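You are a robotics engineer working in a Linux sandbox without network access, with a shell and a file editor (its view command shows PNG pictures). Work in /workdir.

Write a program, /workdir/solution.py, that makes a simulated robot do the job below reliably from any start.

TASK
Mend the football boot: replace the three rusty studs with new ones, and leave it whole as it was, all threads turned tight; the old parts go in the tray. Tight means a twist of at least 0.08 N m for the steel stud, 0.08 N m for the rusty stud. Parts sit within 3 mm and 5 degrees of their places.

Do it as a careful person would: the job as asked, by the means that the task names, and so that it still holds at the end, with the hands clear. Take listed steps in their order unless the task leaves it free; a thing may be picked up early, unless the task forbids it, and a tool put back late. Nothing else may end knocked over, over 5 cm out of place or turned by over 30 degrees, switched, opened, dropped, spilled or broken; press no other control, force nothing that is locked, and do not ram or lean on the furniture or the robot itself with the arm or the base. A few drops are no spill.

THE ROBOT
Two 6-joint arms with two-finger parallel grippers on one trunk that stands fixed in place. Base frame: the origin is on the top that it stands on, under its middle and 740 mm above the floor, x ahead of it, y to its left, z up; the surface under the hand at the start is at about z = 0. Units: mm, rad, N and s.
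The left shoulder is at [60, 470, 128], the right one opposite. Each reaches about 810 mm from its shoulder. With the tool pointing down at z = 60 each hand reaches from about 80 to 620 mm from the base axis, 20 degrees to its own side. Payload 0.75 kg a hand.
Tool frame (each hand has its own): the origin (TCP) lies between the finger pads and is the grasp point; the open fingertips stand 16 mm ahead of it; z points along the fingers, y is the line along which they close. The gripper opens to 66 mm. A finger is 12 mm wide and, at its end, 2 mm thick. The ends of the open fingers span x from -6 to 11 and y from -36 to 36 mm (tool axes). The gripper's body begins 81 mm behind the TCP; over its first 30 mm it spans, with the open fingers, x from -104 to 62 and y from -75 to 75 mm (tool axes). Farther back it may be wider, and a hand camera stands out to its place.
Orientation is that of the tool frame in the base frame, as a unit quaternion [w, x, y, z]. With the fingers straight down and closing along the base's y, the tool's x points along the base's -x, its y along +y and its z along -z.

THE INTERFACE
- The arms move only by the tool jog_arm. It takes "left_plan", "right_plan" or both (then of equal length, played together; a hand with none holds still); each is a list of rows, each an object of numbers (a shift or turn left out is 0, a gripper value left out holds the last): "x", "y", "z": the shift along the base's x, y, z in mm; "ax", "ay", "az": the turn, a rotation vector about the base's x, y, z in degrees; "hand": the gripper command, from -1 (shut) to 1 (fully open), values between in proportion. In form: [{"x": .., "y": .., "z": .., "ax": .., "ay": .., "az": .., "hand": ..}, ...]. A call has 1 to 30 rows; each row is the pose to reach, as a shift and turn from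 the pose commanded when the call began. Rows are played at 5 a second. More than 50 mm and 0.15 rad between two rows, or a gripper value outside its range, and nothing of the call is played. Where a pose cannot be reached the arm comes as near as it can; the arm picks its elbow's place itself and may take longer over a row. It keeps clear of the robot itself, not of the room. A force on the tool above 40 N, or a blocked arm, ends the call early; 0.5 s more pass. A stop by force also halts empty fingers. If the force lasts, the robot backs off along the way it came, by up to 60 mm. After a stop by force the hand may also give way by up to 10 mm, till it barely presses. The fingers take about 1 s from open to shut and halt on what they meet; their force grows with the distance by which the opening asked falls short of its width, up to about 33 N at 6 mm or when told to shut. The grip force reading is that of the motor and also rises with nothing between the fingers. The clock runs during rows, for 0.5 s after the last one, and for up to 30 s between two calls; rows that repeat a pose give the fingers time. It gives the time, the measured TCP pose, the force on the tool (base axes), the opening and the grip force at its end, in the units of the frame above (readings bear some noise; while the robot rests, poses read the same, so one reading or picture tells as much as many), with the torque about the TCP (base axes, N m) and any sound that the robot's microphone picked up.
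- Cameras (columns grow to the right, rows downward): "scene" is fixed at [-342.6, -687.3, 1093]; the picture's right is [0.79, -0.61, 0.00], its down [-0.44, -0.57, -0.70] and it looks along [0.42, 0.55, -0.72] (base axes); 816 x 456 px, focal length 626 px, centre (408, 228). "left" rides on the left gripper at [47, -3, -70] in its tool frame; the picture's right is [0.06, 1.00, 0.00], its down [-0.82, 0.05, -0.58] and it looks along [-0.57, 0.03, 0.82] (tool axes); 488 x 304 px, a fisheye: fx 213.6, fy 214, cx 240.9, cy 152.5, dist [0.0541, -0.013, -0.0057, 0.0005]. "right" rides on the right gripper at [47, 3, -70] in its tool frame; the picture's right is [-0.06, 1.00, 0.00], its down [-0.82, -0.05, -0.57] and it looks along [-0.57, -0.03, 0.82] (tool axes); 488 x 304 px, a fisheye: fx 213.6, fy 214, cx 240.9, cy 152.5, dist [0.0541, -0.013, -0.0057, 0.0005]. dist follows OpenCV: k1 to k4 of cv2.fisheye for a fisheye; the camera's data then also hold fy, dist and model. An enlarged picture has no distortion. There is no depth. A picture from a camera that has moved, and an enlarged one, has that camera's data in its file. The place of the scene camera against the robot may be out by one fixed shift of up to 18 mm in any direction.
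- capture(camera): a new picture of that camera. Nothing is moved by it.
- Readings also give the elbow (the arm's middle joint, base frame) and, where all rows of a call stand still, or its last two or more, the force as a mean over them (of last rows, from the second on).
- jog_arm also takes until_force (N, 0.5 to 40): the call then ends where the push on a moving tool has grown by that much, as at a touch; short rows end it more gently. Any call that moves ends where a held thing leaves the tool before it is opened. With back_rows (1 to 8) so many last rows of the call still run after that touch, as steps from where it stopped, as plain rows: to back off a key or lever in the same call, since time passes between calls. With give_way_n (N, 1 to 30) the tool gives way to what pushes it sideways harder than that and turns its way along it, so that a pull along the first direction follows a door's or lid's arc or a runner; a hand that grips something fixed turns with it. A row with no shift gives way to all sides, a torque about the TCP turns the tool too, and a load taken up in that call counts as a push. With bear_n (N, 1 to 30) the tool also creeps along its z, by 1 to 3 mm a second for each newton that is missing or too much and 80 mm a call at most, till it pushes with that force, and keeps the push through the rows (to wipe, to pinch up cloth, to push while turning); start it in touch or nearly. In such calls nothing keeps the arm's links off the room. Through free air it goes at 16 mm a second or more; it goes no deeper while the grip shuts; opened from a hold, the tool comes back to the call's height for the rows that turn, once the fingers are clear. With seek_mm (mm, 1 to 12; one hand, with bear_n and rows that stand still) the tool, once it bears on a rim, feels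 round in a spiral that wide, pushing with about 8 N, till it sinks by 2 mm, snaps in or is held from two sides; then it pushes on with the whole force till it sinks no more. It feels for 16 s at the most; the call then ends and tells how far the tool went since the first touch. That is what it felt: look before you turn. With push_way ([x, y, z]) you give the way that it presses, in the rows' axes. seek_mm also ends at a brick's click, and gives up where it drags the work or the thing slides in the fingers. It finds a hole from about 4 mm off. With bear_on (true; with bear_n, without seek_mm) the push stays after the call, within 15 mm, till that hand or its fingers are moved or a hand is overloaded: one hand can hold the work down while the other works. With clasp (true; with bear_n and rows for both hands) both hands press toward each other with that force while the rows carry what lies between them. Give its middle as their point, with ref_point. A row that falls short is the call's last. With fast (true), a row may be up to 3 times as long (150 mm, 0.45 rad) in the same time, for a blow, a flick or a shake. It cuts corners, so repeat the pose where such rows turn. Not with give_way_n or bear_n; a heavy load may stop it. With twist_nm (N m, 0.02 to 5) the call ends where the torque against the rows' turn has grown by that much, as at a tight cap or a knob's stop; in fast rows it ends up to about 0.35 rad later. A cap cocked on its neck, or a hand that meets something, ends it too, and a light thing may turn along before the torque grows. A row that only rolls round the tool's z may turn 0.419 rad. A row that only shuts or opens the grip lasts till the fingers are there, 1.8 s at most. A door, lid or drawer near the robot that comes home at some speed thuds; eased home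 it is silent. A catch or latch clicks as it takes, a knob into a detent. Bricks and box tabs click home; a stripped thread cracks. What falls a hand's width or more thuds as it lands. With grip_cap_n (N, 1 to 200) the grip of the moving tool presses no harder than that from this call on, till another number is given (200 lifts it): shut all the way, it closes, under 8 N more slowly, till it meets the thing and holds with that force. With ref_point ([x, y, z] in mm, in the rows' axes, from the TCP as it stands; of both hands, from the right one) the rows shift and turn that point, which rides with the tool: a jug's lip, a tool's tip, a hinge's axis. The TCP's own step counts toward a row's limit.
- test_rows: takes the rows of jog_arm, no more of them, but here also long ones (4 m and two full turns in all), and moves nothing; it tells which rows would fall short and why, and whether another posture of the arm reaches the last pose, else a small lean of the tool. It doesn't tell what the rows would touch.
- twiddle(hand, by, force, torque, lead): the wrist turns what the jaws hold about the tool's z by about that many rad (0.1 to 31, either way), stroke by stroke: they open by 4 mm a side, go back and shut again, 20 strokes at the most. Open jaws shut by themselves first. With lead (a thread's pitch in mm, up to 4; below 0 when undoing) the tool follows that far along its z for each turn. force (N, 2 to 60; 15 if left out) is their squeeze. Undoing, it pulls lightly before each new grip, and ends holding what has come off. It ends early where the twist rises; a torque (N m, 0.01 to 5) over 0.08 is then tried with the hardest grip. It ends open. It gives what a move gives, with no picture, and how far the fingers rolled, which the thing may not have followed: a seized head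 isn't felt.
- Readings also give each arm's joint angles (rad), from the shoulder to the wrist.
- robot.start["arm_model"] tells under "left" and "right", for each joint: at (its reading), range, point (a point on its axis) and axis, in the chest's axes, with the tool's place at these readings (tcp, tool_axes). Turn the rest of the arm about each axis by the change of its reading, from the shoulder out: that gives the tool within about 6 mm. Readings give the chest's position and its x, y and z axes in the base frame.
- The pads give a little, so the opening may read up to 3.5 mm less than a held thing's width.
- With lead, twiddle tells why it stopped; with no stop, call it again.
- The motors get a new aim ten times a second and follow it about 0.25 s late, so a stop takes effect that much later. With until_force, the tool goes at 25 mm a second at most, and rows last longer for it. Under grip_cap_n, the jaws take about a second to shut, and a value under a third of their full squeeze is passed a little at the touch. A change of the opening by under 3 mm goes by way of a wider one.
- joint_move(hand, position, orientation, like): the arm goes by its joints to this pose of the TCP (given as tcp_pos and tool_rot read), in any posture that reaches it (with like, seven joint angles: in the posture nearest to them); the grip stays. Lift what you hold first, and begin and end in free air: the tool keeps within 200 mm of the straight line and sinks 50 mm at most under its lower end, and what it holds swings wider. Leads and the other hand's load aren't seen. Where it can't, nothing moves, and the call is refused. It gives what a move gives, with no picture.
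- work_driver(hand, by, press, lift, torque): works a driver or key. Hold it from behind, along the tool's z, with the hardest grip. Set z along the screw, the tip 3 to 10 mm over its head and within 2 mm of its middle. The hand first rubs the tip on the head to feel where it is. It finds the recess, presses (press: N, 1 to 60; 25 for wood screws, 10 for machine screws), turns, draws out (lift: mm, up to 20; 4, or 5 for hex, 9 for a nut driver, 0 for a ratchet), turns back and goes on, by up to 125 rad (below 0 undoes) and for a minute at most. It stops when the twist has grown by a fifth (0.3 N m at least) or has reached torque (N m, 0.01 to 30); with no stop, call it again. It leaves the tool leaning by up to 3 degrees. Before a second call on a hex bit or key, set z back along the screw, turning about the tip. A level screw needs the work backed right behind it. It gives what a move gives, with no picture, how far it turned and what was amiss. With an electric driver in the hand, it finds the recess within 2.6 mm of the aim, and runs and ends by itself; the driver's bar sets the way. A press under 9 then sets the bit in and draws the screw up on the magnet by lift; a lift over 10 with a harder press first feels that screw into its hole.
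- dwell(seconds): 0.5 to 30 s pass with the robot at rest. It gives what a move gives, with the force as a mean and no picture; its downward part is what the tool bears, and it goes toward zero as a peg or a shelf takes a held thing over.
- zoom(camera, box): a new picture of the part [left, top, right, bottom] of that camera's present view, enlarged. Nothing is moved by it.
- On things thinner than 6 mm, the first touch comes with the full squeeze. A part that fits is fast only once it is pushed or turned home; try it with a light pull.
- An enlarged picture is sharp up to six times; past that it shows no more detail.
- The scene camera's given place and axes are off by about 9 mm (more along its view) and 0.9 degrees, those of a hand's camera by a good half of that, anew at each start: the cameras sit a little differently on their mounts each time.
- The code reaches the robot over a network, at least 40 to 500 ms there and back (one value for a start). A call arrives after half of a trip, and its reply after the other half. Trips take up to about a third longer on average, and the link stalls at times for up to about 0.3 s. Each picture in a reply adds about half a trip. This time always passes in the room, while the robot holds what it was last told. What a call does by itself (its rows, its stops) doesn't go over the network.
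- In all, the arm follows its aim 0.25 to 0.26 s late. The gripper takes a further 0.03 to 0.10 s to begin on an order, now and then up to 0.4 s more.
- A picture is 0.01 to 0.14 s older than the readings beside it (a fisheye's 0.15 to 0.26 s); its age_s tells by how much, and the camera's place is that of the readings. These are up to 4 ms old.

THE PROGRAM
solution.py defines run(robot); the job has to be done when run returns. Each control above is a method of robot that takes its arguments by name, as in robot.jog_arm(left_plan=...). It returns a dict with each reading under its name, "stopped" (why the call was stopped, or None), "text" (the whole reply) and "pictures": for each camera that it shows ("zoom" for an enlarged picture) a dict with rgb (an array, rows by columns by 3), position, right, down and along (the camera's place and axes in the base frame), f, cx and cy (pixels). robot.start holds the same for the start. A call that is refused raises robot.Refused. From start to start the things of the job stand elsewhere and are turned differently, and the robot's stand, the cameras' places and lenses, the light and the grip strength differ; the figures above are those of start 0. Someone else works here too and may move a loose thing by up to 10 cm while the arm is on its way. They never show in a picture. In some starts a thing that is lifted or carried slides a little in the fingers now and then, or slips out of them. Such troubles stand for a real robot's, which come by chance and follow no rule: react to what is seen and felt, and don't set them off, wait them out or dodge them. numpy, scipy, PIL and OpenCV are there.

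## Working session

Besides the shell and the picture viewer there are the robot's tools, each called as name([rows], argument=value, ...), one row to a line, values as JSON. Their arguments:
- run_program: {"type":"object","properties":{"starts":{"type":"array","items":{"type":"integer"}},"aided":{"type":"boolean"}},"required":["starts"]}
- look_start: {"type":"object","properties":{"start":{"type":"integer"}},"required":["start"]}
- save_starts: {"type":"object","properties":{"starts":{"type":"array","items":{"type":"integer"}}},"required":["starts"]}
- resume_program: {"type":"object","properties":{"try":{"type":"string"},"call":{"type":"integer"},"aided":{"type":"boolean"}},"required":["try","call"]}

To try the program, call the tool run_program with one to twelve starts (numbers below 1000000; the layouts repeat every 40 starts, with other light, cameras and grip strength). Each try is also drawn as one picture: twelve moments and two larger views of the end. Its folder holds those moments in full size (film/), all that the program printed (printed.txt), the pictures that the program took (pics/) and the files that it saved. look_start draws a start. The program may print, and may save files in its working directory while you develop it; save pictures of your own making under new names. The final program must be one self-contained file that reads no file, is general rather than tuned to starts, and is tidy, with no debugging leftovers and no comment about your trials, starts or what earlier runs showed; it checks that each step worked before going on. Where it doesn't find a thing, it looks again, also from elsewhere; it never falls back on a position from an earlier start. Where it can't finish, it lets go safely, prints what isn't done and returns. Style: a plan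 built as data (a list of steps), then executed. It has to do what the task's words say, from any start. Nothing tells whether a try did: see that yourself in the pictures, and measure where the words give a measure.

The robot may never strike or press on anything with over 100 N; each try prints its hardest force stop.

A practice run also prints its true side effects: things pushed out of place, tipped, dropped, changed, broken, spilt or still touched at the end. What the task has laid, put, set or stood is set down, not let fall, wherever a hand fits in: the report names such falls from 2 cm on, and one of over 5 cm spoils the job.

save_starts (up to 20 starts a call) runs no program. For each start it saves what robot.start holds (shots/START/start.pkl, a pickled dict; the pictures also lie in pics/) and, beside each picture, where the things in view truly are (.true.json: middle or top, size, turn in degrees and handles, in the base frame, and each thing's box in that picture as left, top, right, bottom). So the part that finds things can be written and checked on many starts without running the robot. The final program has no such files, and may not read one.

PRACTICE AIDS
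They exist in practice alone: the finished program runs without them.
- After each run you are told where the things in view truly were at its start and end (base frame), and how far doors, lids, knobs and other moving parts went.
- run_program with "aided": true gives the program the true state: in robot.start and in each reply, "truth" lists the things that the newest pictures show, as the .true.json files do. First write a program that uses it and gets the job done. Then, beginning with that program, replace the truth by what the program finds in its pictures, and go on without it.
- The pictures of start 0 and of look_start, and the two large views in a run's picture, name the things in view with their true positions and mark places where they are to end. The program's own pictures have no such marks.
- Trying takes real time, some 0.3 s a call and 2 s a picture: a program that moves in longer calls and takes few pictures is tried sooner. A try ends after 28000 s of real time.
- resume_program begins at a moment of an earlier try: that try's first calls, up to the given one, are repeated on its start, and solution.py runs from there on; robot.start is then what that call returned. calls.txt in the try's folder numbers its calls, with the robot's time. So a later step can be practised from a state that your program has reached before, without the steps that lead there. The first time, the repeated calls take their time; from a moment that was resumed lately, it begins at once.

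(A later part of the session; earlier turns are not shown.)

```bash
cd /workdir && cat k_40_room.py
```

```text
# ---------------------------------------------------------------------------------------------
# What stands on the table, and ways for an arm to move clear of it.
# ---------------------------------------------------------------------------------------------

TRAY_HALF, TRAY_FLOOR = np.array([65.0, 50.0, 14.0]), 4.0
BLOCK_HALF = np.array([65.0, 75.0, 10.5])
PLATE, PLATE_HALF = pose(place=[0, 44, 0]), np.array([55.0, 81.0, 13.0])     # the foot of the boot's stand
BOOT_UNDERSIDE = ((-144, -100, -60, 10, 130), (118, 104, 90, 62, 58))        # its height at these y
LEAFLET_WIDTH, LEAFLET_LENGTH, LEAFLET_LEAN = 420.0, 305.0, 30.0
TALLEST = 275.0
KEEP_OUT = (114.0, 82.0)     # the radius and height about an arm's foot that the robot keeps its hands out of


# Balls (x, y, z, radius) that cover the hand, in the tool's frame: wrist, both cameras and the fingers' rail.
BODY_BALLS = np.array(
    [[0, 0, -110, 30], [0, 0, -142, 36], [0, 0, -170, 38], [52, 0, -78, 13], [34, 0, -82, 8], [-38, 0, -118, 15]]
    + [[x, y, z, 18] for x, z in ((-88, -109), (-72, -116), (-55, -120)) for y in (-10, 10)]
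    + [[x, y, z, 7.5] for x in (-17, 17) for z in (-74, -88) for y in np.linspace(-69, 69, 11)], float)


def finger_balls(opening):
    """Small balls along the edges of the two fingers."""
    sizes = ((-69, -48, -32, TIP), (-22, -24, -18, FINGER_TIP[0]), (22, 29, 20, FINGER_TIP[1]), (26, 27, 24, 1.4))
    balls = []
    for z in (16, 13, 10, 6, 2, -3, -9, -16, -24, -32, -40, -48, -58):
        low, high, thick = (np.interp(z, sizes[0], size) for size in sizes[1:])
        balls += [[x, side * (opening / 2 + y), z, 0.03 * (TIP - z)] for side in (-1, 1)
                  for x, y in ((low, thick), ((low + high) / 2, thick), (high, thick), (0.6 * low, 0), (high, 0))]
    return np.array(balls)


def sole_distances(reach=260):
    """A map, one cell a millimetre, of the distance to the sole's rim; below zero inside."""
    inside = np.zeros((2 * reach + 1, 2 * reach + 1), np.uint8)
    cv2.fillPoly(inside, [np.round(SOLE_UPPER[:, 1::-1] + reach).astype(np.int32)], 1)
    return cv2.distanceTransform(1 - inside, cv2.DIST_L2, 5) - cv2.distanceTransform(inside, cv2.DIST_L2, 5)


class Stud:
    """A stud's frame has its origin at the end of the shank and its z toward the tip of the head."""

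    def __init__(self, frame, rusty, socket=None):
        self.frame, self.rusty, self.socket = frame, rusty, socket
        self.threaded = self.tight = socket is not None
        self.in_tray = False

    @property
    def middle(self):
        return apply(self.frame, [0, 0, STUD_MIDDLE])

    @property
    def done(self):
        return self.in_tray if self.rusty else self.tight


class Room:
    """Things are boxes with rounded edges: (frame, half sizes, radius of the rounding)."""

    SOLE = sole_distances()

    def __init__(self, shoulders):
        self.boot = self.tray = self.block = self.leaflet = None
        self.surveyed = False
        self.studs = []
        self.shunned = []     # (arm, pose of its tool) where a grip has failed
        self.robot = [(pose(place=[0, 0, 10]), (8, 8, 0), 44), (pose(turn([0, -20, 0])), (0, 0, 900), 34)]
        self.feet = [shoulder * [1, 1, 0] for shoulder in shoulders]
        for foot in self.feet:
            self.robot += [(pose(place=foot), (0, 0, 110), 72), (pose(place=foot - [130, 0, 0]), (75, 60, 75), 0)]

    def stud_in(self, socket):
        return next((stud for stud in self.studs if stud.socket == socket), None)

    def bare_sockets(self):
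        return [socket for socket in range(len(SOCKETS)) if self.stud_in(socket) is None]

    def standing_in(self, socket, height=THREAD_LENGTH, boot=None):
        """The frame of a stud that stands so far out of a socket; left to itself it stands loose on the thread."""
        return (self.boot if boot is None else boot) @ pose(place=seat(socket) + height * UP)

    def platforms(self):
        """The flat things that a stud may rest on, as (frame, half sizes, height)."""
        listed = ((self.block, BLOCK_HALF, 2 * BLOCK_HALF[2]), (self.boot @ PLATE, PLATE_HALF, PLATE_HALF[2]),
                  (self.tray, TRAY_HALF, TRAY_FLOOR))
        return [platform for platform in listed if platform[0] is not None]

    def level(self, place):
        """The height of the surface under this place."""
        return next((height for frame, half, height in self.platforms() if lies_over(place, frame, half)), 0.0)

    def in_tray(self, place):
        return self.tray is not None and lies_over(place, self.tray, TRAY_HALF)

    def solids(self, without=None):
        solids = list(self.robot)
        if not self.surveyed:
            return solids + [(pose(), (900, 900, TALLEST), 0)]
        solids += [(self.boot @ PLATE, PLATE_HALF, 0), (self.boot @ pose(place=[0, 75, 0]), (0, 0, 80), 30)]
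        solids += [(self.boot @ pose(place=[*socket, SOCKET_TOP - 4]), (5, 5, 0), 4) for socket in SOCKETS]
        solids += [(stud.frame @ pose(place=[0, 0, 13]), (0, 0, 4), STUD_RADIUS) for stud in self.studs if stud is not without]
        if self.block is not None:
            solids.append((shifted(self.block, BLOCK_HALF * UP), BLOCK_HALF, 0))
        if self.leaflet is not None:
            panel = self.leaflet @ pose(turn([0, LEAFLET_LEAN, 0])) @ pose(place=[40, 0, LEAFLET_LENGTH / 2])
            solids += [(panel, (40, LEAFLET_WIDTH / 2, LEAFLET_LENGTH / 2), 2),
                       (self.leaflet @ pose(place=[130, 0, 0]), (70, LEAFLET_WIDTH / 2, 100), 2)]
        if self.tray is not None:
            for axis, side in ((0, -1), (0, 1), (1, -1), (1, 1)):
                across = np.eye(3)[axis]
                wall = pose(place=TRAY_HALF * UP + side * across * (TRAY_HALF - 4))
                solids.append((self.tray @ wall, np.where(across, 4, TRAY_HALF), 0))
        return solids

    def distance(self, points, without=None):
        """How far points are from the nearest thing above the table."""
        flat = np.reshape(points, (-1, 3))
        nearest = np.full(len(flat), 99.0)
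        for frame, half, radius in self.solids(without):
            near = np.flatnonzero(norm(flat - frame[:3, 3]) < norm(half) + radius + 70)
            beyond = np.abs((flat[near] - frame[:3, 3]) @ frame[:3, :3]) - half
            nearest[near] = np.minimum(nearest[near], outside(beyond) - radius)
        for foot in self.feet:
            nearest = np.minimum(nearest, outside(np.c_[norm(flat[:, :2] - foot[:2]), flat[:, 2]] - KEEP_OUT))
        if self.surveyed:
            local = apply(inv(self.boot), flat)
            cell = np.clip(np.round(local[:, :2] + len(self.SOLE) // 2), 0, len(self.SOLE) - 1).astype(int)
            above, below = local[:, 2] - SOLE_TOP - 1, np.interp(local[:, 1], *BOOT_UNDERSIDE) - local[:, 2]
            beyond = np.c_[self.SOLE[cell[:, 0], cell[:, 1]], np.maximum(above, below)]
            nearest = np.minimum(nearest, outside(beyond))
        return nearest.reshape(np.shape(points)[:-1])

    def clearance(self, arm, joints, opening, without=None, load=None):
        """The arm's least distance to anything, for each row of joint angles; -99 where it cannot go."""
        result = np.full(len(joints), -99.0)
        able = arm.chain.slack(joints) > 0.03
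        elbow, wrist, tool = arm.links(joints[able])
        balls = np.vstack([BODY_BALLS, finger_balls(opening)])
        if load is not None:
            balls = np.vstack([balls, np.r_[apply(load, [0, 0, 12]), 11]])
        hand = apply(tool, balls[:, :3])
        forearm = wrist[:, None] + (elbow - wrist)[:, None] * np.linspace(0, 0.8, 6)[:, None]
        points, radii = np.concatenate([hand, forearm], axis=1), np.r_[balls[:, 3], 48, 48, 42, 32, 32, 32]
        gaps = np.minimum(self.distance(points, without), points[..., 2] + 4) - radii
        upper = (elbow - arm.chain.shoulder)[:, None]
        from_shoulder = hand[:, :len(BODY_BALLS)] - arm.chain.shoulder
        part = np.clip(np.sum(from_shoulder * upper, axis=2, keepdims=True) / arm.chain.upper ** 2, 0, 1)
        own = norm(from_shoulder - part * upper) - BODY_BALLS[:, 3] - 30
        result[able] = np.minimum(gaps.min(axis=1), own.min(axis=1))
        return result

    def in_sight(self, eyes, target, without=None, width=8.0):
        """Whether nothing stands between each of these places and the target."""
        part = np.linspace(0.06, 0.95, 24)[:, None]
        return np.all(self.distance(target + (eyes[:, None] - target) * part, without) > width * (1 - part.T), axis=1)

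    def way(self, arm, goal):
        """Joint angles that lead from where the arm is to `goal`, clear of everything; None if there are none."""
        def gaps(joints):
            return self.clearance(arm, joints, arm.opening, load=arm.hold)

        def free(a, b):
            path = np.linspace(a, b, int(np.max(np.abs(b - a) * [45, 45, 35, 20, 20, 8])) + 2)
            path = path[np.all(norm(path[:, None] - ends) > 0.04, axis=1)]
            needed = np.min(at_ends - 1.5 + 25 * norm(path[:, None, :5] - ends[:, :5]), axis=1)
            return np.all(gaps(path) > np.minimum(needed, 18))

        ends = np.array([arm.joints, goal])
        at_ends = np.maximum(gaps(ends), 0)
        chance = np.random.default_rng(0)
        nodes, blocked = ends, set()
        for spread in (0, 0.12, 0.25, 0.5):
            if spread:
                more = ends[0] + np.clip(chance.uniform(-0.5, 1.5, (150, 1)), 0, 1) * (ends[1] - ends[0])
                more += spread * (chance.normal(size=(150, 6)) * [0.6, 0.6, 1, 1, 1, 0.5] - [0, 1, 0.5, 0, 0, 0])
                nodes = np.vstack([nodes, more[gaps(more) > 22][:40]])
            length = norm((nodes[:, None] - nodes) * [1, 1, 0.8, 0.4, 0.4, 0.1]) + 0.05
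            for _ in range(150):
                for a, b in blocked:
                    length[a, b] = length[b, a] = 0
                before = shortest_path(length, indices=1, return_predecessors=True)[1]
                if before[0] < 0:
                    break
                stops = [0]
                while stops[-1] != 1:
                    stops.append(before[stops[-1]])
                bad = {(a, b) for a, b in zip(stops, stops[1:]) if not free(nodes[a], nodes[b])}
                if not bad:
                    return nodes[stops]
                blocked |= bad
        return None


def lies_over(place, frame, half):
    return np.all(np.abs(apply(inv(frame), place)[:2]) < half[:2])


def outside(beyond):
    """The distance to a box, from how far a point lies beyond each pair of its faces."""
    return norm(np.maximum(beyond, 0)) + np.minimum(beyond.max(axis=-1), 0)


# ---------------------------------------------------------------------------------------------
# Ways to hold a stud. A hold is the stud's pose in the tool's frame.
# ---------------------------------------------------------------------------------------------

HELD_OPENING, OPENING, PINCH_OPENING = 18.0, 32.0, 35.0
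BACK_OFF, HOVER, DRAG_HEIGHT = 40.0, 30.0, 3.0
STROKE = 5.6              # rad of the last joint
TURNING_HEIGHT = 10.3     # of the fingertips on a stud that is home; they so stay clear of the socket's boss
SLANTS = np.array([0, 10, 20, 30, 38, 45, 52, 60, 68, 78, 90, 102, 114])
SLANTS = np.r_[SLANTS, -SLANTS[1:]]


def hold_at(slant):
    """The hold in which the fingers lie at this angle (degrees) to the stud's axis."""
    pinch = [1.2 + 1.8 * min(1, abs(slant) / 45), 0, TIP - 5.5]
    return pose(place=pinch) @ pose(turn([0, slant, 0]) @ POINTING_DOWN) @ pose(place=[0, 0, -STUD_BAND])


HOLDS = np.array([hold_at(slant) for slant in SLANTS])
AROUND = pose(about(2, np.radians(np.arange(0, 360, 10))))
ATTITUDES = np.array([turn([0, 0, heading]) @ turn([0, lean, 0]) @ POINTING_DOWN
                      for lean in (-45, -30, -15, 0, 15, 30, 45, 58) for heading in range(0, 360, 15)])
TRAY_PLACES = np.array([[x, y, TRAY_FLOOR] for x in (-34, -17, 0, 17, 34) for y in (-18, 0, 18)])


def backed_off(tool, distance=BACK_OFF):
    return tool @ pose(place=[0, 0, -distance])


def cost_of(room, arm, tools, without=None, opening=OPENING, lift=HOVER):
    """How awkward it is to grip or let go at these poses of the tool; inf where it cannot be done.

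    The open hand must have room there and on its way back, and the shut one on its way up.
    """
    flat = tools.reshape(-1, 4, 4)
    joints = arm.joints_for(flat)
    gap = room.clearance(arm, joints, opening, without)
    for moved, width in ((backed_off(flat, 15), opening), (backed_off(flat), opening),
                         (shifted(flat, 0.4 * lift * UP), HELD_OPENING), (shifted(flat, lift * UP), HELD_OPENING)):
        some = gap > 0
        there = arm.joints_for(moved[some])
        steady = np.abs(there - joints[some]).max(axis=1) < 0.6
        gap[some] = np.minimum(gap[some], np.where(steady, room.clearance(arm, there, width, without), -99))
    cramped = 12 / (np.clip(gap, 0, 15) + 1) + 0.1 / np.clip(arm.chain.slack(joints), 0.03, 0.3)
    low_view = np.maximum(angle(flat[:, :3, :3] @ (arm.mount[:3, 3] - [0, 0, TIP]), UP) - 40, 0) / 20
    cost = cramped + low_view ** 2 + angle(-flat[:, :3, 2], UP) / 60
    for failed in (tool for other, tool in room.shunned if other is arm):
        off = pose_gap(failed, flat)
        cost += 8 * np.exp(-(norm(off[:, :3]) / 25) ** 2 - (norm(off[:, 3:]) / 25) ** 2)
    return np.where(gap > 1, cost, np.inf).reshape(tools.shape[:-2])


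def reaches(room, arm, frame, holds, without=None):
    """For each hold and each turn about the axis of a stud at `frame`: the tool's pose, and what it costs."""
    tools = frame @ AROUND @ inv(holds)[:, None]
    return tools, cost_of(room, arm, tools, without)


def layings(room, arm, hold, places):
    """For each place and each attitude of the tool: its pose when the stud it holds rests there, and what it costs."""
    stud = pose(ATTITUDES) @ hold
    lowest = apply(stud, STUD_BODY)[..., 2].min(axis=1)
    tools = pose(ATTITUDES, places[:, None] - np.c_[apply(stud, [STUD_MIDDLE * UP])[:, 0, :2], lowest])
    room_there = room.distance(places + STUD_MIDDLE * UP)[:, None]
    return tools, cost_of(room, arm, tools) + np.where(room_there > 12, 60 / np.clip(room_there, 12, 40), np.inf)


def best_pinch(room, arm, stud):
    """What it costs to pinch a resting stud anyhow, from whatever side has room, and the tool's pose for it."""
    chance = np.random.default_rng(len(room.shunned))
    x = chance.uniform(-1, 1, (3000, 5))
    for spread in (0.2, 0.1, 0.05, 0):
        heading, lean, cant = np.radians(x[:, :3] * [180, 60, 20]).T
        axes = about(2, heading) @ about(1, lean) @ about(0, cant) @ POINTING_DOWN
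        on_stud, on_fingers = np.outer(14 + 5 * x[:, 3], UP), np.outer(x[:, 4], [2, 0, 0]) + [3, 0, TIP - 4.5]
        tools = pose(axes, apply(stud.frame, on_stud)) @ pose(place=-on_fingers)
        width = 2 * np.abs(apply(inv(tools) @ stud.frame, STUD_BODY)[..., 1]).max(axis=1)
        cost = cost_of(room, arm, tools, stud, PINCH_OPENING, DRAG_HEIGHT) + np.abs(on_stud[:, 2] - STUD_BAND) / 5
        cost += np.where(width < PINCH_OPENING - 7, 2 * np.abs(axes[..., 1] @ stud.frame[:3, 2]), np.inf)
        best = np.argsort(cost)[:20]
        more = np.repeat(x[best], 20, axis=0) + spread * chance.normal(size=(400, 5)) * [0.5, 1, 2, 4, 4]
        x = np.clip(np.vstack([x[best], more]), -1, 1)
    return cost[best[0]], tools[best[0]]


def drags(room, arm, stud, tool):
    """Shifts and turns that drag a stud pinched at this pose along its surface, and what they cost; the best first."""
    moves = np.random.default_rng(len(room.shunned)).uniform(-1, 1, (240, 6)) * [110, 110, 0, 0, 0, 90]
    moves *= np.linspace(0.3, 1, len(moves))[:, None]
    hold, raised = inv(tool) @ stud.frame, shifted(tool, DRAG_HEIGHT * UP)
    gaps = [room.clearance(arm, arm.joints_for(moved_by(raised, part * moves)), HELD_OPENING, stud, hold)
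            for part in (0.1, 0.2, 0.35, 0.5, 0.65, 0.8)]
    places = stud.middle + moves[:, :3]
    cost = cost_of(room, arm, moved_by(tool, moves), stud, PINCH_OPENING, DRAG_HEIGHT) + 4 / np.clip(np.min(gaps, axis=0), 1, 8)
    for height, ample in ((0, 40), (100, 90)):
        cost += 3 * (1 - np.minimum(room.distance(places + height * UP, stud), ample) / ample)
    level = np.array([room.level(place) == room.level(stud.middle) for place in places])
    cost[~level | (np.min(gaps, axis=0) < 0.5)] = np.inf
    order = np.argsort(cost)[:np.isfinite(cost).sum()]
    return moves[order], cost[order]


def cheapest(tools, cost):
    if not np.isfinite(cost).any():
        raise Trouble("there is no room for the hand")
    return tools[np.unravel_index(cost.argmin(), cost.shape)]


def turning_pose(arm, stud, last_joint):
    """The tool upright about a stud that is screwed home at this frame, with the arm's last joint so."""
    tool = pose(POINTING_DOWN, stud[:3, 3] + (TURNING_HEIGHT + TIP) * UP)
    roll = arm.chain.sign * (np.asarray(last_joint) - arm.joints_for(tool)[5])
    return tool @ pose(about(2, np.nan_to_num(roll))) @ pose(place=[-0.6, 0, 0])


def lined_up(tool, hold, frame):
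    """The tool's pose, turned as little as may be from `tool`, that puts the stud it holds so on the frame's z axis."""
    axes = tilting((tool @ hold)[:3, 2], frame[:3, 2]) @ tool[:3, :3]
    return pose(axes, frame[:3, 3] - axes @ hold[:3, 3])


def slant_of(hold):
    return np.degrees(np.arctan2(-hold[..., 0, 2], -hold[..., 2, 2]))


def holds_squarely(hold):
    """Whether the fingers are on the stud's knurl, and not just on its cone."""
    return apply(inv(hold), [3, 0, TIP - 2])[2] < STUD_RIMS[2, 1] - 1
```

```bash
cd /workdir && cat k_50_things.py
```

```text
# ---------------------------------------------------------------------------------------------
# Recognising things in pictures.
# ---------------------------------------------------------------------------------------------

CELL = 2.5
GRID = np.stack(np.meshgrid(np.arange(-80, 680, CELL), np.arange(-620, 520, CELL), indexing="ij"), axis=-1)


def from_above(shot, image, height, unseen=0.0):
    """Lays a one-channel image of the shot onto the table's grid, at this height."""
    local = apply(inv(shot.camera), np.concatenate([GRID, np.full(GRID.shape[:2] + (1,), height)], axis=-1))
    at = shot.pixels(local)
    flat = np.clip(at - 0.5, -9, 9999).astype(np.float32)
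    laid = cv2.remap(image.astype(np.float32), flat[..., 0], flat[..., 1], cv2.INTER_LINEAR)
    return np.where(shot.sees(at) & (local[..., 2] > 0), laid, unseen).astype(np.float32)


def best_places(evidence, outline, yaws, rim=10.0):
    """For each yaw, where a flat shape has the most evidence inside it and the least around it; best first."""
    half = int((norm(outline).max() + rim) / CELL) + 2
    places = []
    for yaw in yaws:
        inside = np.zeros((2 * half + 1, 2 * half + 1), np.uint8)
        corners = outline @ turn([0, 0, yaw])[:2, :2].T / CELL + half
        cv2.fillPoly(inside, [np.round(corners[:, ::-1] * 16).astype(np.int32)], 1, shift=4)
        ring = (cv2.distanceTransform(1 - inside, cv2.DIST_L2, 5) <= rim / CELL) & (inside == 0)
        score = cv2.filter2D(evidence, -1, inside / inside.sum() - ring / ring.sum(), borderType=cv2.BORDER_CONSTANT)
        cell = np.unravel_index(score.argmax(), score.shape)
        places.append((score[cell], on_table(*GRID[cell], yaw)))
    return sorted(places, key=lambda place: -place[0])


def fit_boot(shot, boot, tight, bare, spread=(3, 3, 3, 1, 1, 1), search=10.0):
    """Where the picture shows the boot to be, starting within about `search` mm of the frame `boot`.

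    Returns its frame, the share of its outline that lies on edges, and the covariance of the camera's pose against it.
    """
    eye = shot.camera[:3, 3]
    pivot, pixel = pose(place=eye), (eye[2] - SOLE_TOP + 30) / shot.focal[0]

    def frame_of(x):
        return pivot @ small_pose(x) @ inv(pivot) @ boot

    x, share, covariance = fit_outline(shot, lambda frame: boot_outline(shot, frame, tight, bare),
                                       lambda x: inv(shot.camera) @ frame_of(x), np.zeros(6), spread,
                                       np.maximum(search / pixel / np.array([1, 2, 4, 8, 16]), 2))
    return frame_of(x), share, covariance


def search_boot(shot):
    """Like fit_boot, wherever the boot is: its sole is white, with darker things all around."""
    white = cv2.GaussianBlur(shot.rgb.min(axis=2).astype(np.float32), (0, 0), 1.0)
    dark, light = np.percentile(white[shot.hidden == 0], [40, 96])
    evidence = from_above(shot, ramp(white, dark, light + 1) - 0.4, SOLE_TOP - 2)
    best = best_places(evidence, SOLE_UPPER[:, :2], range(0, 360, 5))[0][1]
    fits = [fit_boot(shot, best @ pose(turn([0, 0, yaw])), (), (), (15, 15, 15, 3, 3, 4), 18) for yaw in (0, 180)]
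    return fit_boot(shot, max(fits, key=lambda fit: fit[1])[0], range(len(SOCKETS)), (), (12, 12, 12, 3, 3, 3))


def redness(shot, points):
    """How much redder than blue the picture is at these points, as a log ratio; nan if they are hidden."""
    at = shot.project(points)
    if not shot.sees(at).all():
        return np.nan
    red, _, blue = np.log(np.median(shot.colours(at[None])[0], axis=0) + 5)
    return red - blue


# -- things on the table, which is green

def tints(colours):
    """How green, how warm and how light colours are, as log ratios."""
    red, green, blue = np.moveaxis(np.log(colours + 5.0), -1, 0)
    return green - (red + blue) / 2, red - blue, (red + green + blue) / 3


def ramp(values, low, high):
    return np.clip((values - low) / (high - low), 0, 1).astype(np.float32)


class Paints:
    """For each pixel of a shot, from 0 to 1, how much it looks like the table, wood, the red tray and so on."""

    def __init__(self, shot, table_tint, blur=1.0):
        """The table's tint as this camera last saw it, if it did, serves where too little of the table shows."""
        green, warm, light = tint = tints(cv2.GaussianBlur(shot.rgb.astype(np.float32), (0, 0), blur))
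        bare = (green > 0.1) & (np.abs(warm) < 0.4) & (light > 3.8) & (shot.hidden == 0)
        if table_tint is None and bare.sum() < 200:
            bare = shot.hidden == 0
        if table_tint is None or bare.mean() > 0.15:
            bare &= green > np.median(green[bare]) - 0.04
            table_tint = [np.median(values[bare]) for values in tint]
        else:
            bare &= False

        def beyond_table(values):
            small = [cv2.resize(image.astype(np.float32), (61, 61), interpolation=cv2.INTER_AREA)
                     for image in (bare * values, bare)]
            local = cv2.GaussianBlur(small[0], (0, 0), 5) / (cv2.GaussianBlur(small[1], (0, 0), 5) + 0.02)
            return values - cv2.resize(local, values.shape[::-1])

        green, warm, light = (beyond_table(values - usual) for values, usual in zip(tint, table_tint))
        self.table_tint = table_tint
        self.red = ramp(warm, 0.3, 0.7) * ramp(-green, 0.35, 0.5)
        self.wood = ramp(warm, 0.25, 0.5) * ramp(green, -0.25, -0.18)
        self.rust = ramp(warm, 0.3, 0.6) * ramp(-green, 0.18, 0.25) * (1 - self.red)
        self.table = ramp(green, -0.085, -0.025) * ramp(-np.abs(warm), -0.4, -0.25) * ramp(light, -1.1, -0.7)
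        self.grey = ramp(-green, 0.025, 0.085) * ramp(-np.abs(warm), -0.5, -0.3) * ramp(light, -0.9, -0.5)


def box_corners(half, rounding, heights):
    return np.array([[x * (half[0] - rounding), y * (half[1] - rounding), 0] + point for x in (-1, 1) for y in (-1, 1)
                     for point in rings([[rounding, height] for height in heights], 12 if rounding else 1)])


def warmer_inside(colours):
    warm = tints(colours)[1]
    return (warm[:, :-4] - warm[:, 4:]) / 0.15


def redder_inside(colours):
    return -log_step(colours[..., 0]) / 0.15


# For each box: its half sizes, the corners of what shows clearly of it, and how that stands out.
BOXES = {"tray": (TRAY_HALF, box_corners(TRAY_HALF, 12, (0, 2 * TRAY_HALF[2])), warmer_inside),
         "block": (BLOCK_HALF, box_corners(BLOCK_HALF, 0, (2 * BLOCK_HALF[2],)), redder_inside)}


def find_box(shot, paint, half, corners, measure):
    """How sure it is, from 0 to 1, that a box of this paint shows, and its frame."""
    outline = half[:2] * [[1, 1], [1, -1], [-1, -1], [-1, 1]]
    score, guess = best_places(from_above(shot, paint, 1.5 * half[2]), outline, range(0, 180, 10))[0]
    if score < 0.3:
        return 0.0, None
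    pixel = norm(shot.camera[:3, 3] - guess[:3, 3]) / shot.focal[0]
    x, share, _ = fit_outline(shot, lambda frame: [(*hull_outline(shot, frame, corners, 4), measure)],
                              lambda x: inv(shot.camera) @ guess @ pose(turn([0, 0, x[3]]), x[:3]),
                              np.zeros(4), [10, 10, 1.5, 8], np.maximum(np.array([12, 6, 3, 2]) / pixel, 2),
                              within=max(1.0, 0.8 / pixel))
    return score * share, guess @ pose(turn([0, 0, x[3]]), x[:3])


def find_leaflet(shots, paints):
    """The frame of the leaflet, at the middle of its front foot with x to its back; None if none shows."""
    along, up = np.meshgrid(np.linspace(-0.94, 0.94, 9), np.linspace(0.04, 0.96, 6))
    edge = np.linspace(-0.94, 0.94, 16)
    samples = [np.c_[along.ravel(), up.ravel()], np.c_[edge, np.full(16, 0.025)], np.c_[edge, np.full(16, -0.03)],
               np.c_[np.repeat([-1.05, 1.05], 6), np.tile(np.linspace(0.05, 0.6, 6), 2)]]
    weights = np.concatenate([np.full(len(part), weight / len(part)) for part, weight in zip(samples, (1, 1, -1, -0.5))])
    along, up = np.vstack(samples).T
    points = np.c_[0 * up, along * LEAFLET_WIDTH / 2, up * LEAFLET_LENGTH] @ turn([0, LEAFLET_LEAN, 0]).T

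    def frames(x):
        return pose(about(2, np.radians(x[:, 2])), np.c_[x[:, :2], 0 * x[:, 0]])

    def scores(x):
        total, seen = 0, 0
        for shot, paint in zip(shots, paints):
            local = apply(inv(shot.camera) @ frames(x), points)
            at = shot.pixels(local)
            visible = shot.sees(at) & (local[..., 2] > 0)
            at = np.clip(at, 0, shot.size - 1).astype(int)
            total = total + visible * (paint.grey - paint.table)[at[..., 1], at[..., 0]]
            seen = seen + visible
        return total / (seen + 0.3) @ weights

    chance = np.random.default_rng(0)
    x = chance.uniform([220, -520, -40], [640, 520, 40], (3000, 3))
    for spread in (24, 16, 10, 6, 4, 2):
        best = x[np.argsort(-scores(x))[:20]]
        x = np.vstack([best, np.repeat(best, 25, axis=0) + spread * chance.normal(size=(500, 3)) * [0.6, 1.5, 0.2]])
    score = scores(x)
    return frames(x)[score.argmax()] if score.max() > 1.2 else None


# -- studs

RESTING_TILTS = (0, 90, 114)     # on its shank, on its knurl, on its cone


def resting(place, yaw, tilt):
    """The frame of a stud that rests on a level surface with its middle over this place."""
    axes = turn([0, 0, yaw]) @ turn([0, tilt, 0])
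    lowest = np.min(STUD_BODY @ axes[2])
    return pose(axes, np.asarray(place) - STUD_MIDDLE * axes[:, 2] * [1, 1, 0] - lowest * UP)


def stud_spots(shot, paints):
    """The pixels at which a patch of steel or rust of about a stud's size shows, and whether it is rust."""
    spots = []
    for paint, rusty in ((paints.grey, False), (paints.rust, True)):
        patches = cv2.morphologyEx(((paint > 0.5) & (shot.hidden == 0)).astype(np.uint8), cv2.MORPH_OPEN,
                                   cv2.getStructuringElement(cv2.MORPH_ELLIPSE, (5, 5)))
        _, labels, stats, middles = cv2.connectedComponentsWithStats(patches)
        for label, middle in enumerate(middles[1:] + 0.5, 1):
            local = apply(inv(shot.camera), shot.on_level(middle, STUD_MIDDLE))
            area = stats[label, 4] * local[2] ** 3 / norm(local) / np.prod(shot.focal)
            if not 70 < area < 1400:
                continue
            parts = [middle]
            if area > 520:     # perhaps several studs that touch
                parts += list(kmeans(np.argwhere(labels == label)[:, ::-1] + 0.5, 2 + int(area > 850), 3, seed=0)[0])
            for part in parts:
                ring = shot.project(shot.on_level(part, STUD_MIDDLE) + rings([[22, 0]], 24))
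                ring = ring[shot.sees(ring)].astype(int)
                if np.sum((paints.table + paints.wood + paints.red)[ring[:, 1], ring[:, 0]]) > 11:
                    spots.append((part, rusty))
    return spots


def fit_stud(shot, stud, axes, spread, search=2.0, with_shank=True):
    """Fits a stud's frame to the picture, starting within about `search` mm of it.

    `spread` is how far it may be shifted along and turned about these axes.
    Returns the frame and the share of its outline that lies on edges.
    """
    middle = pose(axes, apply(stud, STUD_MIDDLE * UP))
    pixel = norm(shot.camera[:3, 3] - middle[:3, 3]) / shot.focal[0]

    def frame_of(x):
        return middle @ small_pose(x) @ inv(middle) @ stud

    x, share, _ = fit_outline(shot, lambda frame: stud_outline(shot, frame, 1.0, with_shank),
                              lambda x: inv(shot.camera) @ frame_of(x), np.zeros(6), spread,
                              np.maximum(np.array([search, search / 2, 0.7, 0.6]) / pixel, 2), within=max(1.0, 0.3 / pixel))
    return frame_of(x), share


class StudSearch:
    """Tells how well a stud's edges and colour match a shot, for many shifts across the picture at once."""

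    PIXELS_A_MM = 2.5
    BODY, AROUND = rings([[1.5, 25], [3, 20], [5, 14], [6, 9]], 8), 2.0

    def __init__(self, shot, paint, near):
        self.shot = shot
        self.scale = self.PIXELS_A_MM * norm(shot.camera[:3, 3] - near) / shot.focal[0]

        def scaled(image):
            return cv2.resize(image.astype(np.float32), None, fx=self.scale, fy=self.scale, interpolation=cv2.INTER_AREA)

        down, right = np.gradient(2 * np.log(cv2.GaussianBlur(scaled(shot.rgb), (0, 0), 0.9) + 12), axis=(0, 1))
        edges = [ramp(contrast(right * np.cos(a) + down * np.sin(a)), 0.2, 1.3) for a in np.arange(8) * np.pi / 8]
        maps = np.where(scaled(shot.hidden) > 0, 0.4, edges + [scaled(paint), 1 - scaled(paint)])
        self.maps = np.pad(maps, ((0, 0), (1, 1), (1, 1)), constant_values=0.4)

    def best(self, stud, within):
        """The best score, from 0 to 1, of this frame shifted by up to so many mm, and the stud's middle's pixel then."""
        shot, frame = self.shot, inv(self.shot.camera) @ stud
        points, normals = (np.concatenate(part) for part in list(zip(*stud_outline(shot, frame)))[:2])
        rim, outward = hull_outline(shot, frame, STUD_BODY, 3)
        parts = [(shot.pixels(apply(frame, points)), np.round(np.arctan2(*normals.T[::-1]) / np.pi * 8) % 8, 0.6),
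                 (shot.pixels(apply(frame, self.BODY)), 8, 0.2),
                 (shot.pixels(apply(frame, rim)) + outward * self.AROUND * self.PIXELS_A_MM / self.scale, 9, 0.2)]
        steps = np.arange(-int(within * self.PIXELS_A_MM), within * self.PIXELS_A_MM)
        shifts = np.stack(np.meshgrid(steps, steps), axis=-1).reshape(-1, 2).astype(int)
        shifts, score = shifts[norm(shifts) <= steps[-1]], 0
        for at, layer, weight in parts:
            cell = np.clip((at * self.scale + 1).astype(int) + shifts[:, None], 0, np.array(self.maps.shape[:0:-1]) - 1)
            score = score + weight * self.maps[np.int_(layer), cell[..., 1], cell[..., 0]].mean(axis=1)
        return score.max(), shot.project(apply(stud, STUD_MIDDLE * UP)) + shifts[score.argmax()] / self.scale


def find_stud(shot, paint, guesses, within, axes=np.eye(3), spread=(3, 3, 3, 0.3, 0.3, 8), plane=UP):
    """Which of these frames, shifted by up to so many mm in a plane, shows a stud: how sure that is, and the frame."""
    search = StudSearch(shot, paint, guesses[0][:3, 3])
    found = sorted(((*search.best(guess, within), guess) for guess in guesses), key=lambda entry: -entry[0])
    fits, tried = [], []
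    for _, pixel, guess in found:
        if len(fits) < 4 and all(angle(guess[:3, 2], axis) > 12 for axis in tried):
            tried.append(guess[:3, 2])
            to_middle, ray = apply(guess, STUD_MIDDLE * UP) - shot.camera[:3, 3], shot.rays(pixel)
            across = ray if plane is None else plane
            frame, share = fit_stud(shot, shifted(guess, ray * (to_middle @ across) / (ray @ across) - to_middle), axes, spread)
            fits.append(((share + search.best(frame, 0.8)[0]) / 2, frame))
    return max(fits, key=lambda fit: fit[0])


def all_restings(place):
    return [resting(place, yaw, tilt) for tilt in RESTING_TILTS for yaw in range(0, 360, 10 if tilt else 360)]
```

```bash
cd /workdir && cat k_60_look.py
```

```text
# ---------------------------------------------------------------------------------------------
# Moving about and looking around.
# ---------------------------------------------------------------------------------------------

SURE = 0.66      # the least score at which a stud counts as seen


class Lookout:
    """The two arms and what is known of the table. One arm is out at a time, the other one waits aside."""

    def __init__(self, robot):
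        self.arms = [Arm(robot, "right"), Arm(robot, "left")]
        self.room = Room([arm.chain.shoulder for arm in self.arms])
        self.out = list(self.arms)
        self.sureness = {"tray": 0.0, "block": 0.0}
        self.seen_in_tray = 0

    # -- moving

    def travel(self, arm, joints):
        """Takes an arm to these joint angles through free air."""
        for other in [other for other in self.out if other is not arm]:
            self.park(other)
        self.out = [arm]
        self.go(arm, joints)

    def go(self, arm, joints):
        stops = self.room.way(arm, joints)
        if stops is None:
            raise NoWay(f"the {arm.name} arm finds no free way")
        path = [q for a, b in zip(stops, stops[1:]) for q in np.linspace(a, b, arm.rows_between(a, b) + 1)[1:]]
        if not arm.follow(path):
            raise Trouble(f"the {arm.name} arm was stopped: {arm.stopped}")

    def park(self, arm):
        self.go(arm, arm.parked)
        self.out = [other for other in self.out if other is not arm]

    def viewpoint(self, arm, target, eyes, costs=0.0, without=None):
        """The cheapest joint angles that put the camera at one of `eyes`, with the target clear of the fingers."""
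        axes = axes_along(target - eyes)[:, None] @ AROUND[::2, :3, :3] @ turn([0, 19 if arm.hold is None else 10, 0])
        joints = arm.joints_for(pose(axes, eyes[:, None] - axes @ arm.mount[:3, 3]))
        cost = norm((joints - arm.joints) * [0.3, 0.3, 0.3, 0.3, 0.3, 0.15]) + 0.5 * np.abs(joints[..., 3])
        cost = np.where(arm.chain.slack(joints) > 0.08, cost + np.reshape(costs, (-1, 1)), np.inf)
        if self.room.surveyed and target[2] < SOLE_TOP:
            cost[~self.room.in_sight(eyes, target, without)] = np.inf
        joints, cost = joints.reshape(-1, 6), cost.ravel()
        order = np.argsort(cost)[:np.isfinite(cost).sum()]
        for first in range(0, len(order), 100):
            some = order[first:first + 100]
            free = some[self.room.clearance(arm, joints[some], FULL_OPENING, load=arm.hold) > 15]
            if len(free):
                return joints[free[0]]
        return None

    def look_from(self, arm, target, eye, without=None):
        """Aims an arm's camera at the target, from `eye` or as near to it as it gets."""
        shifts = np.stack(np.meshgrid(*[np.arange(-135, 136, 45)] * 2, [0, 25, 50]), axis=-1).reshape(-1, 3)
        joints = self.viewpoint(arm, np.asarray(target, float), np.add(eye, shifts), norm(shifts) / 40, without)
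        try:
            if joints is not None:
                self.travel(arm, joints)
        except NoWay:
            return False
        return joints is not None

    def mask(self, shot, arm, boot=None, without=None):
        """Marks what the held stud and, if given, the boot at this frame hide."""
        if arm.hold is not None:
            shot.hide_things([apply(arm.tool @ arm.hold, part) for part in (STUD_HEAD, STUD_SHANK)])
        if boot is not None:
            shot.hide_things([apply(boot, np.vstack([SOLE_UPPER, SOLE_LOWER]))])
            shot.hide_things([apply(stud.frame, STUD_HEAD) for stud in self.room.studs if stud.socket is not None])
        return shot

    # -- the boot, which also shows each arm what its readings are off by

    def fix(self, arm, points=SOLE_UPPER):
        """Looks at these points of the boot and corrects the arm's idea of where it is.

        Returns the shot, and where the boot then lies by that arm's reckoning.
        """
        room = self.room
        tight = [stud.socket for stud in room.studs if stud.tight]
        if room.surveyed:
            shot = self.mask(arm.look_at(apply(room.boot, points)), arm)
            found, share, covariance = fit_boot(shot, room.boot, tight, room.bare_sockets())
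            for x, y in ((6, 0), (-6, 0), (0, 6), (0, -6)) if share < 0.75 else ():
                guess = shifted(room.boot, shot.camera[:3, :3] @ [x, y, 0])
                found, share, covariance = max((found, share, covariance), fit_boot(shot, guess, tight, room.bare_sockets()),
                                               key=lambda fit: fit[1])
        else:
            shot = arm.look_at(apply(room.boot, points), 25)
            found, share, covariance = search_boot(shot)
        eye = inv(found) @ shot.camera
        DBG('fix', arm, shot, eye @ inv(arm.mount), share, covariance, tight, room)
        if share < 0.65:
            return None, None
        arm.fixes.append((arm.read, eye, covariance))
        arm.error = least_squares(arm.misfit, arm.error, loss="soft_l1", args=(room.boot,)).x
        shot.camera = arm.tool @ arm.mount
        return shot, shot.camera @ inv(eye)

    def ready(self):
        for arm in self.arms:
            arm.take_aim()
            arm.grip(FULL_OPENING)
            self.park(arm)
        for arm in self.arms:
            for x, y in ((None, None), (330, 380), (250, 300), (380, 470)):
                if x is not None:
                    self.look_from(arm, [x, -arm.chain.sign * y, 0], [x, -arm.chain.sign * y, 385])
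                if arm.calibrate_camera():
                    break
            else:
                raise Trouble(f"the {arm.name} camera did not make out its fingers")

    def find_boot(self):
        arm = self.arms[0]
        for x, y in ((220, 0), (280, -60), (160, -60), (240, 120), (240, -200)):
            if not self.look_from(arm, [x + 10, y + 20, SOLE_TOP], [x, y - 70, 420]):
                continue
            found, share, _ = search_boot(arm.picture([94, 2, 394, 302]))
            if share > 0.7:
                self.room.boot = on_table(*apply(found, SOLE_TOP * UP)[:2], yaw_of(found))
                return
        raise Trouble("the boot was not found")

    def learn_arms(self):
        """Views the boot from several sides with each arm, and settles where it is and what is rusty."""
        room, reds = self.room, []
        room.studs = [Stud(room.standing_in(k, 0), False, k) for k in range(len(SOCKETS))]
        middle = apply(room.boot, [0, 0, SOLE_TOP])
        for arm in self.arms:
            for x, y in ((0, 60), (-110, 110), (90, 130), (-20, 200), (0, -20), (60, 60), (-60, 40)):
                if len(arm.fixes) < 4 and self.look_from(arm, middle, np.r_[middle[:2] + [x, -arm.chain.sign * y], 385]):
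                    shot, boot = self.fix(arm)
                    if shot is not None:
                        reds.append([redness(shot, apply(boot, seat(k) + rings([[2, 21]], 8))) for k in range(len(SOCKETS))])
            if len(arm.fixes) < 2:
                raise Trouble(f"the {arm.name} camera did not make out the boot")
        count = len(Arm.ERROR_SPREAD)
        x = np.r_[self.arms[0].error, self.arms[1].error, room.boot[:2, 3], yaw_of(room.boot)]
        x = least_squares(lambda x: np.concatenate([arm.misfit(x[k * count:(k + 1) * count], on_table(*x[-3:]))
                                                    for k, arm in enumerate(self.arms)]), x, loss="soft_l1").x
        self.arms[0].error, self.arms[1].error, room.boot = x[:count], x[count:-3], on_table(*x[-3:])
        red = np.nanmedian(reds, axis=0)
        room.studs = [Stud(room.standing_in(k, 0), red[k] > np.nanmin(red) + 0.5, k) for k in range(len(SOCKETS))]

    # -- the table

    def stud_near(self, place, within):
        near = [stud for stud in self.room.studs if norm(place - stud.middle) < within]
        return min(near, key=lambda stud: norm(place - stud.middle), default=None)

    def close_look(self, arm, middle, rusty, within, guesses, plane=UP):
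        """Enlarges a place; how sure it is that a stud rests within so many mm of it, and that stud's frame."""
        shot = self.mask(arm.look_at(middle + (within + 20) * np.vstack([np.eye(3), -np.eye(3)]), 0), arm, self.room.boot)
        if not shot.sees(shot.project(middle), 20):
            return 0.0, None
        paints = Paints(shot, arm.table_tint, 1.5)
        sure, frame = find_stud(shot, paints.rust if rusty else paints.grey, guesses, within, plane=plane)
        DBG('stud', arm, shot, sure, frame)
        return sure, frame

    def wide_look(self, arm):
        shot = self.mask(arm.picture([114, 0, 374, 260]), arm, self.room.boot)
        paints = Paints(shot, arm.table_tint)
        arm.table_tint = paints.table_tint
        DBG('wide', arm, shot, self.room)
        return shot, paints

    def scan(self, arm):
        """Takes in the tray, the block and the loose studs that the camera has before it."""
        room = self.room
        shot, paints = self.wide_look(arm)
        for name, paint, enough in (("tray", paints.red, 0.55), ("block", paints.wood, 0.75)):
            sure, frame = find_box(shot, paint, *BOXES[name])
            DBG('box', arm, name, '%.2f' % sure, frame is not None and frame[:3, 3])
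            if sure > max(self.sureness[name], 0.25) and self.sureness[name] < enough or name == "tray" and sure > enough:
                self.sureness[name] = sure
                setattr(room, name, on_table(*frame[:2, 3], yaw_of(frame)))
                if name == "tray":
                    room.studs = [stud for stud in room.studs if not stud.in_tray]
        self.note_studs(arm, shot, paints)
        self.seen_in_tray = max(self.seen_in_tray, sum(stud.in_tray and stud.rusty for stud in room.studs))
        return shot, paints

    def note_studs(self, arm, shot, paints):
        """Looks closely wherever a stud seems to have come or gone."""
        room, eye, spots = self.room, shot.camera[:3, 3], []
        for pixel, rusty in stud_spots(shot, paints):
            place = shot.on_level(pixel, STUD_MIDDLE + room.level(shot.on_level(pixel, 25)))
            if angle(eye - place, UP) < 40 and not lies_over(place, room.boot @ PLATE, PLATE_HALF):
                spots.append((place, rusty))
        for stud in [stud for stud in room.studs if stud.socket is None]:
            in_view = shot.sees(shot.project(stud.middle + rings([[18, 0]], 8)), 8).all() and angle(eye - stud.middle, UP) < 30
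            if in_view and room.in_sight(eye[None], stud.middle, stud)[0]:
                if all(norm(place - stud.middle) > 14 for place, _ in spots):
                    spots.append((stud.middle, stud.rusty))
                    room.studs.remove(stud)
        for place, rusty in spots:
            if self.stud_near(place, 9) is None:
                sure, frame = self.close_look(arm, place, rusty, 8, all_restings(np.r_[place[:2], room.level(place)]))
                if sure > SURE:
                    stud = self.stud_near(apply(frame, STUD_MIDDLE * UP), 15.5)
                    if stud is None:
                        stud = Stud(frame, rusty)
                        room.studs.append(stud)
                    stud.frame, stud.in_tray = frame, room.in_tray(place)

    def look_down_at(self, arm, place, height):
        """Scans the table around a place, if the arm gets a view of it."""
        place = place * [1, 1, 0]
        there = self.look_from(arm, place + 40 * UP, place + height * UP)
        if there:
            self.scan(arm)
        return there

    def tray_is_there(self, arm):
        """Whether what shows of the tray's place is red, and what shows of its surroundings is not."""
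        shot, paints = self.wide_look(arm)
        flat = np.stack(np.meshgrid(*[np.linspace(-1.6, 1.6, 33)] * 2), axis=-1).reshape(-1, 2)
        local = apply(inv(shot.camera) @ self.room.tray, np.c_[flat * TRAY_HALF[:2], np.full(len(flat), 2 * TRAY_HALF[2])])
        at = shot.pixels(local)
        shown = shot.sees(at) & (local[:, 2] > 0)
        column, row = at[shown].astype(int).T
        red, extent = (paints.red + paints.rust)[row, column] > 0.5, np.abs(flat[shown]).max(axis=1)
        wrong = np.sum(~red[extent < 0.75]) + np.sum(red[extent > 1.3])
        DBG('traycheck', arm, np.sum(extent < 0.75), np.sum(~red[extent < 0.75]), np.sum(extent > 1.3), np.sum(red[extent > 1.3]))
        return wrong < 8

    def survey(self):
        """Looks over the whole table from above."""
        room, (x, y) = self.room, self.room.boot[:2, 3]
        right, left = self.arms
        views = []
        for arm, x, y in ((left, x - 110, 230), (left, x + 100, 230), (right, x + 100, y - 20), (right, x - 100, y - 20),
                          (right, 150, -230), (right, 340, -250), (right, 230, -420)):
            if self.look_from(arm, [x, y, 0], [x, y, 385]):
                views.append(self.scan(arm))
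        room.leaflet = find_leaflet(*zip(*views))
        room.surveyed = True
```

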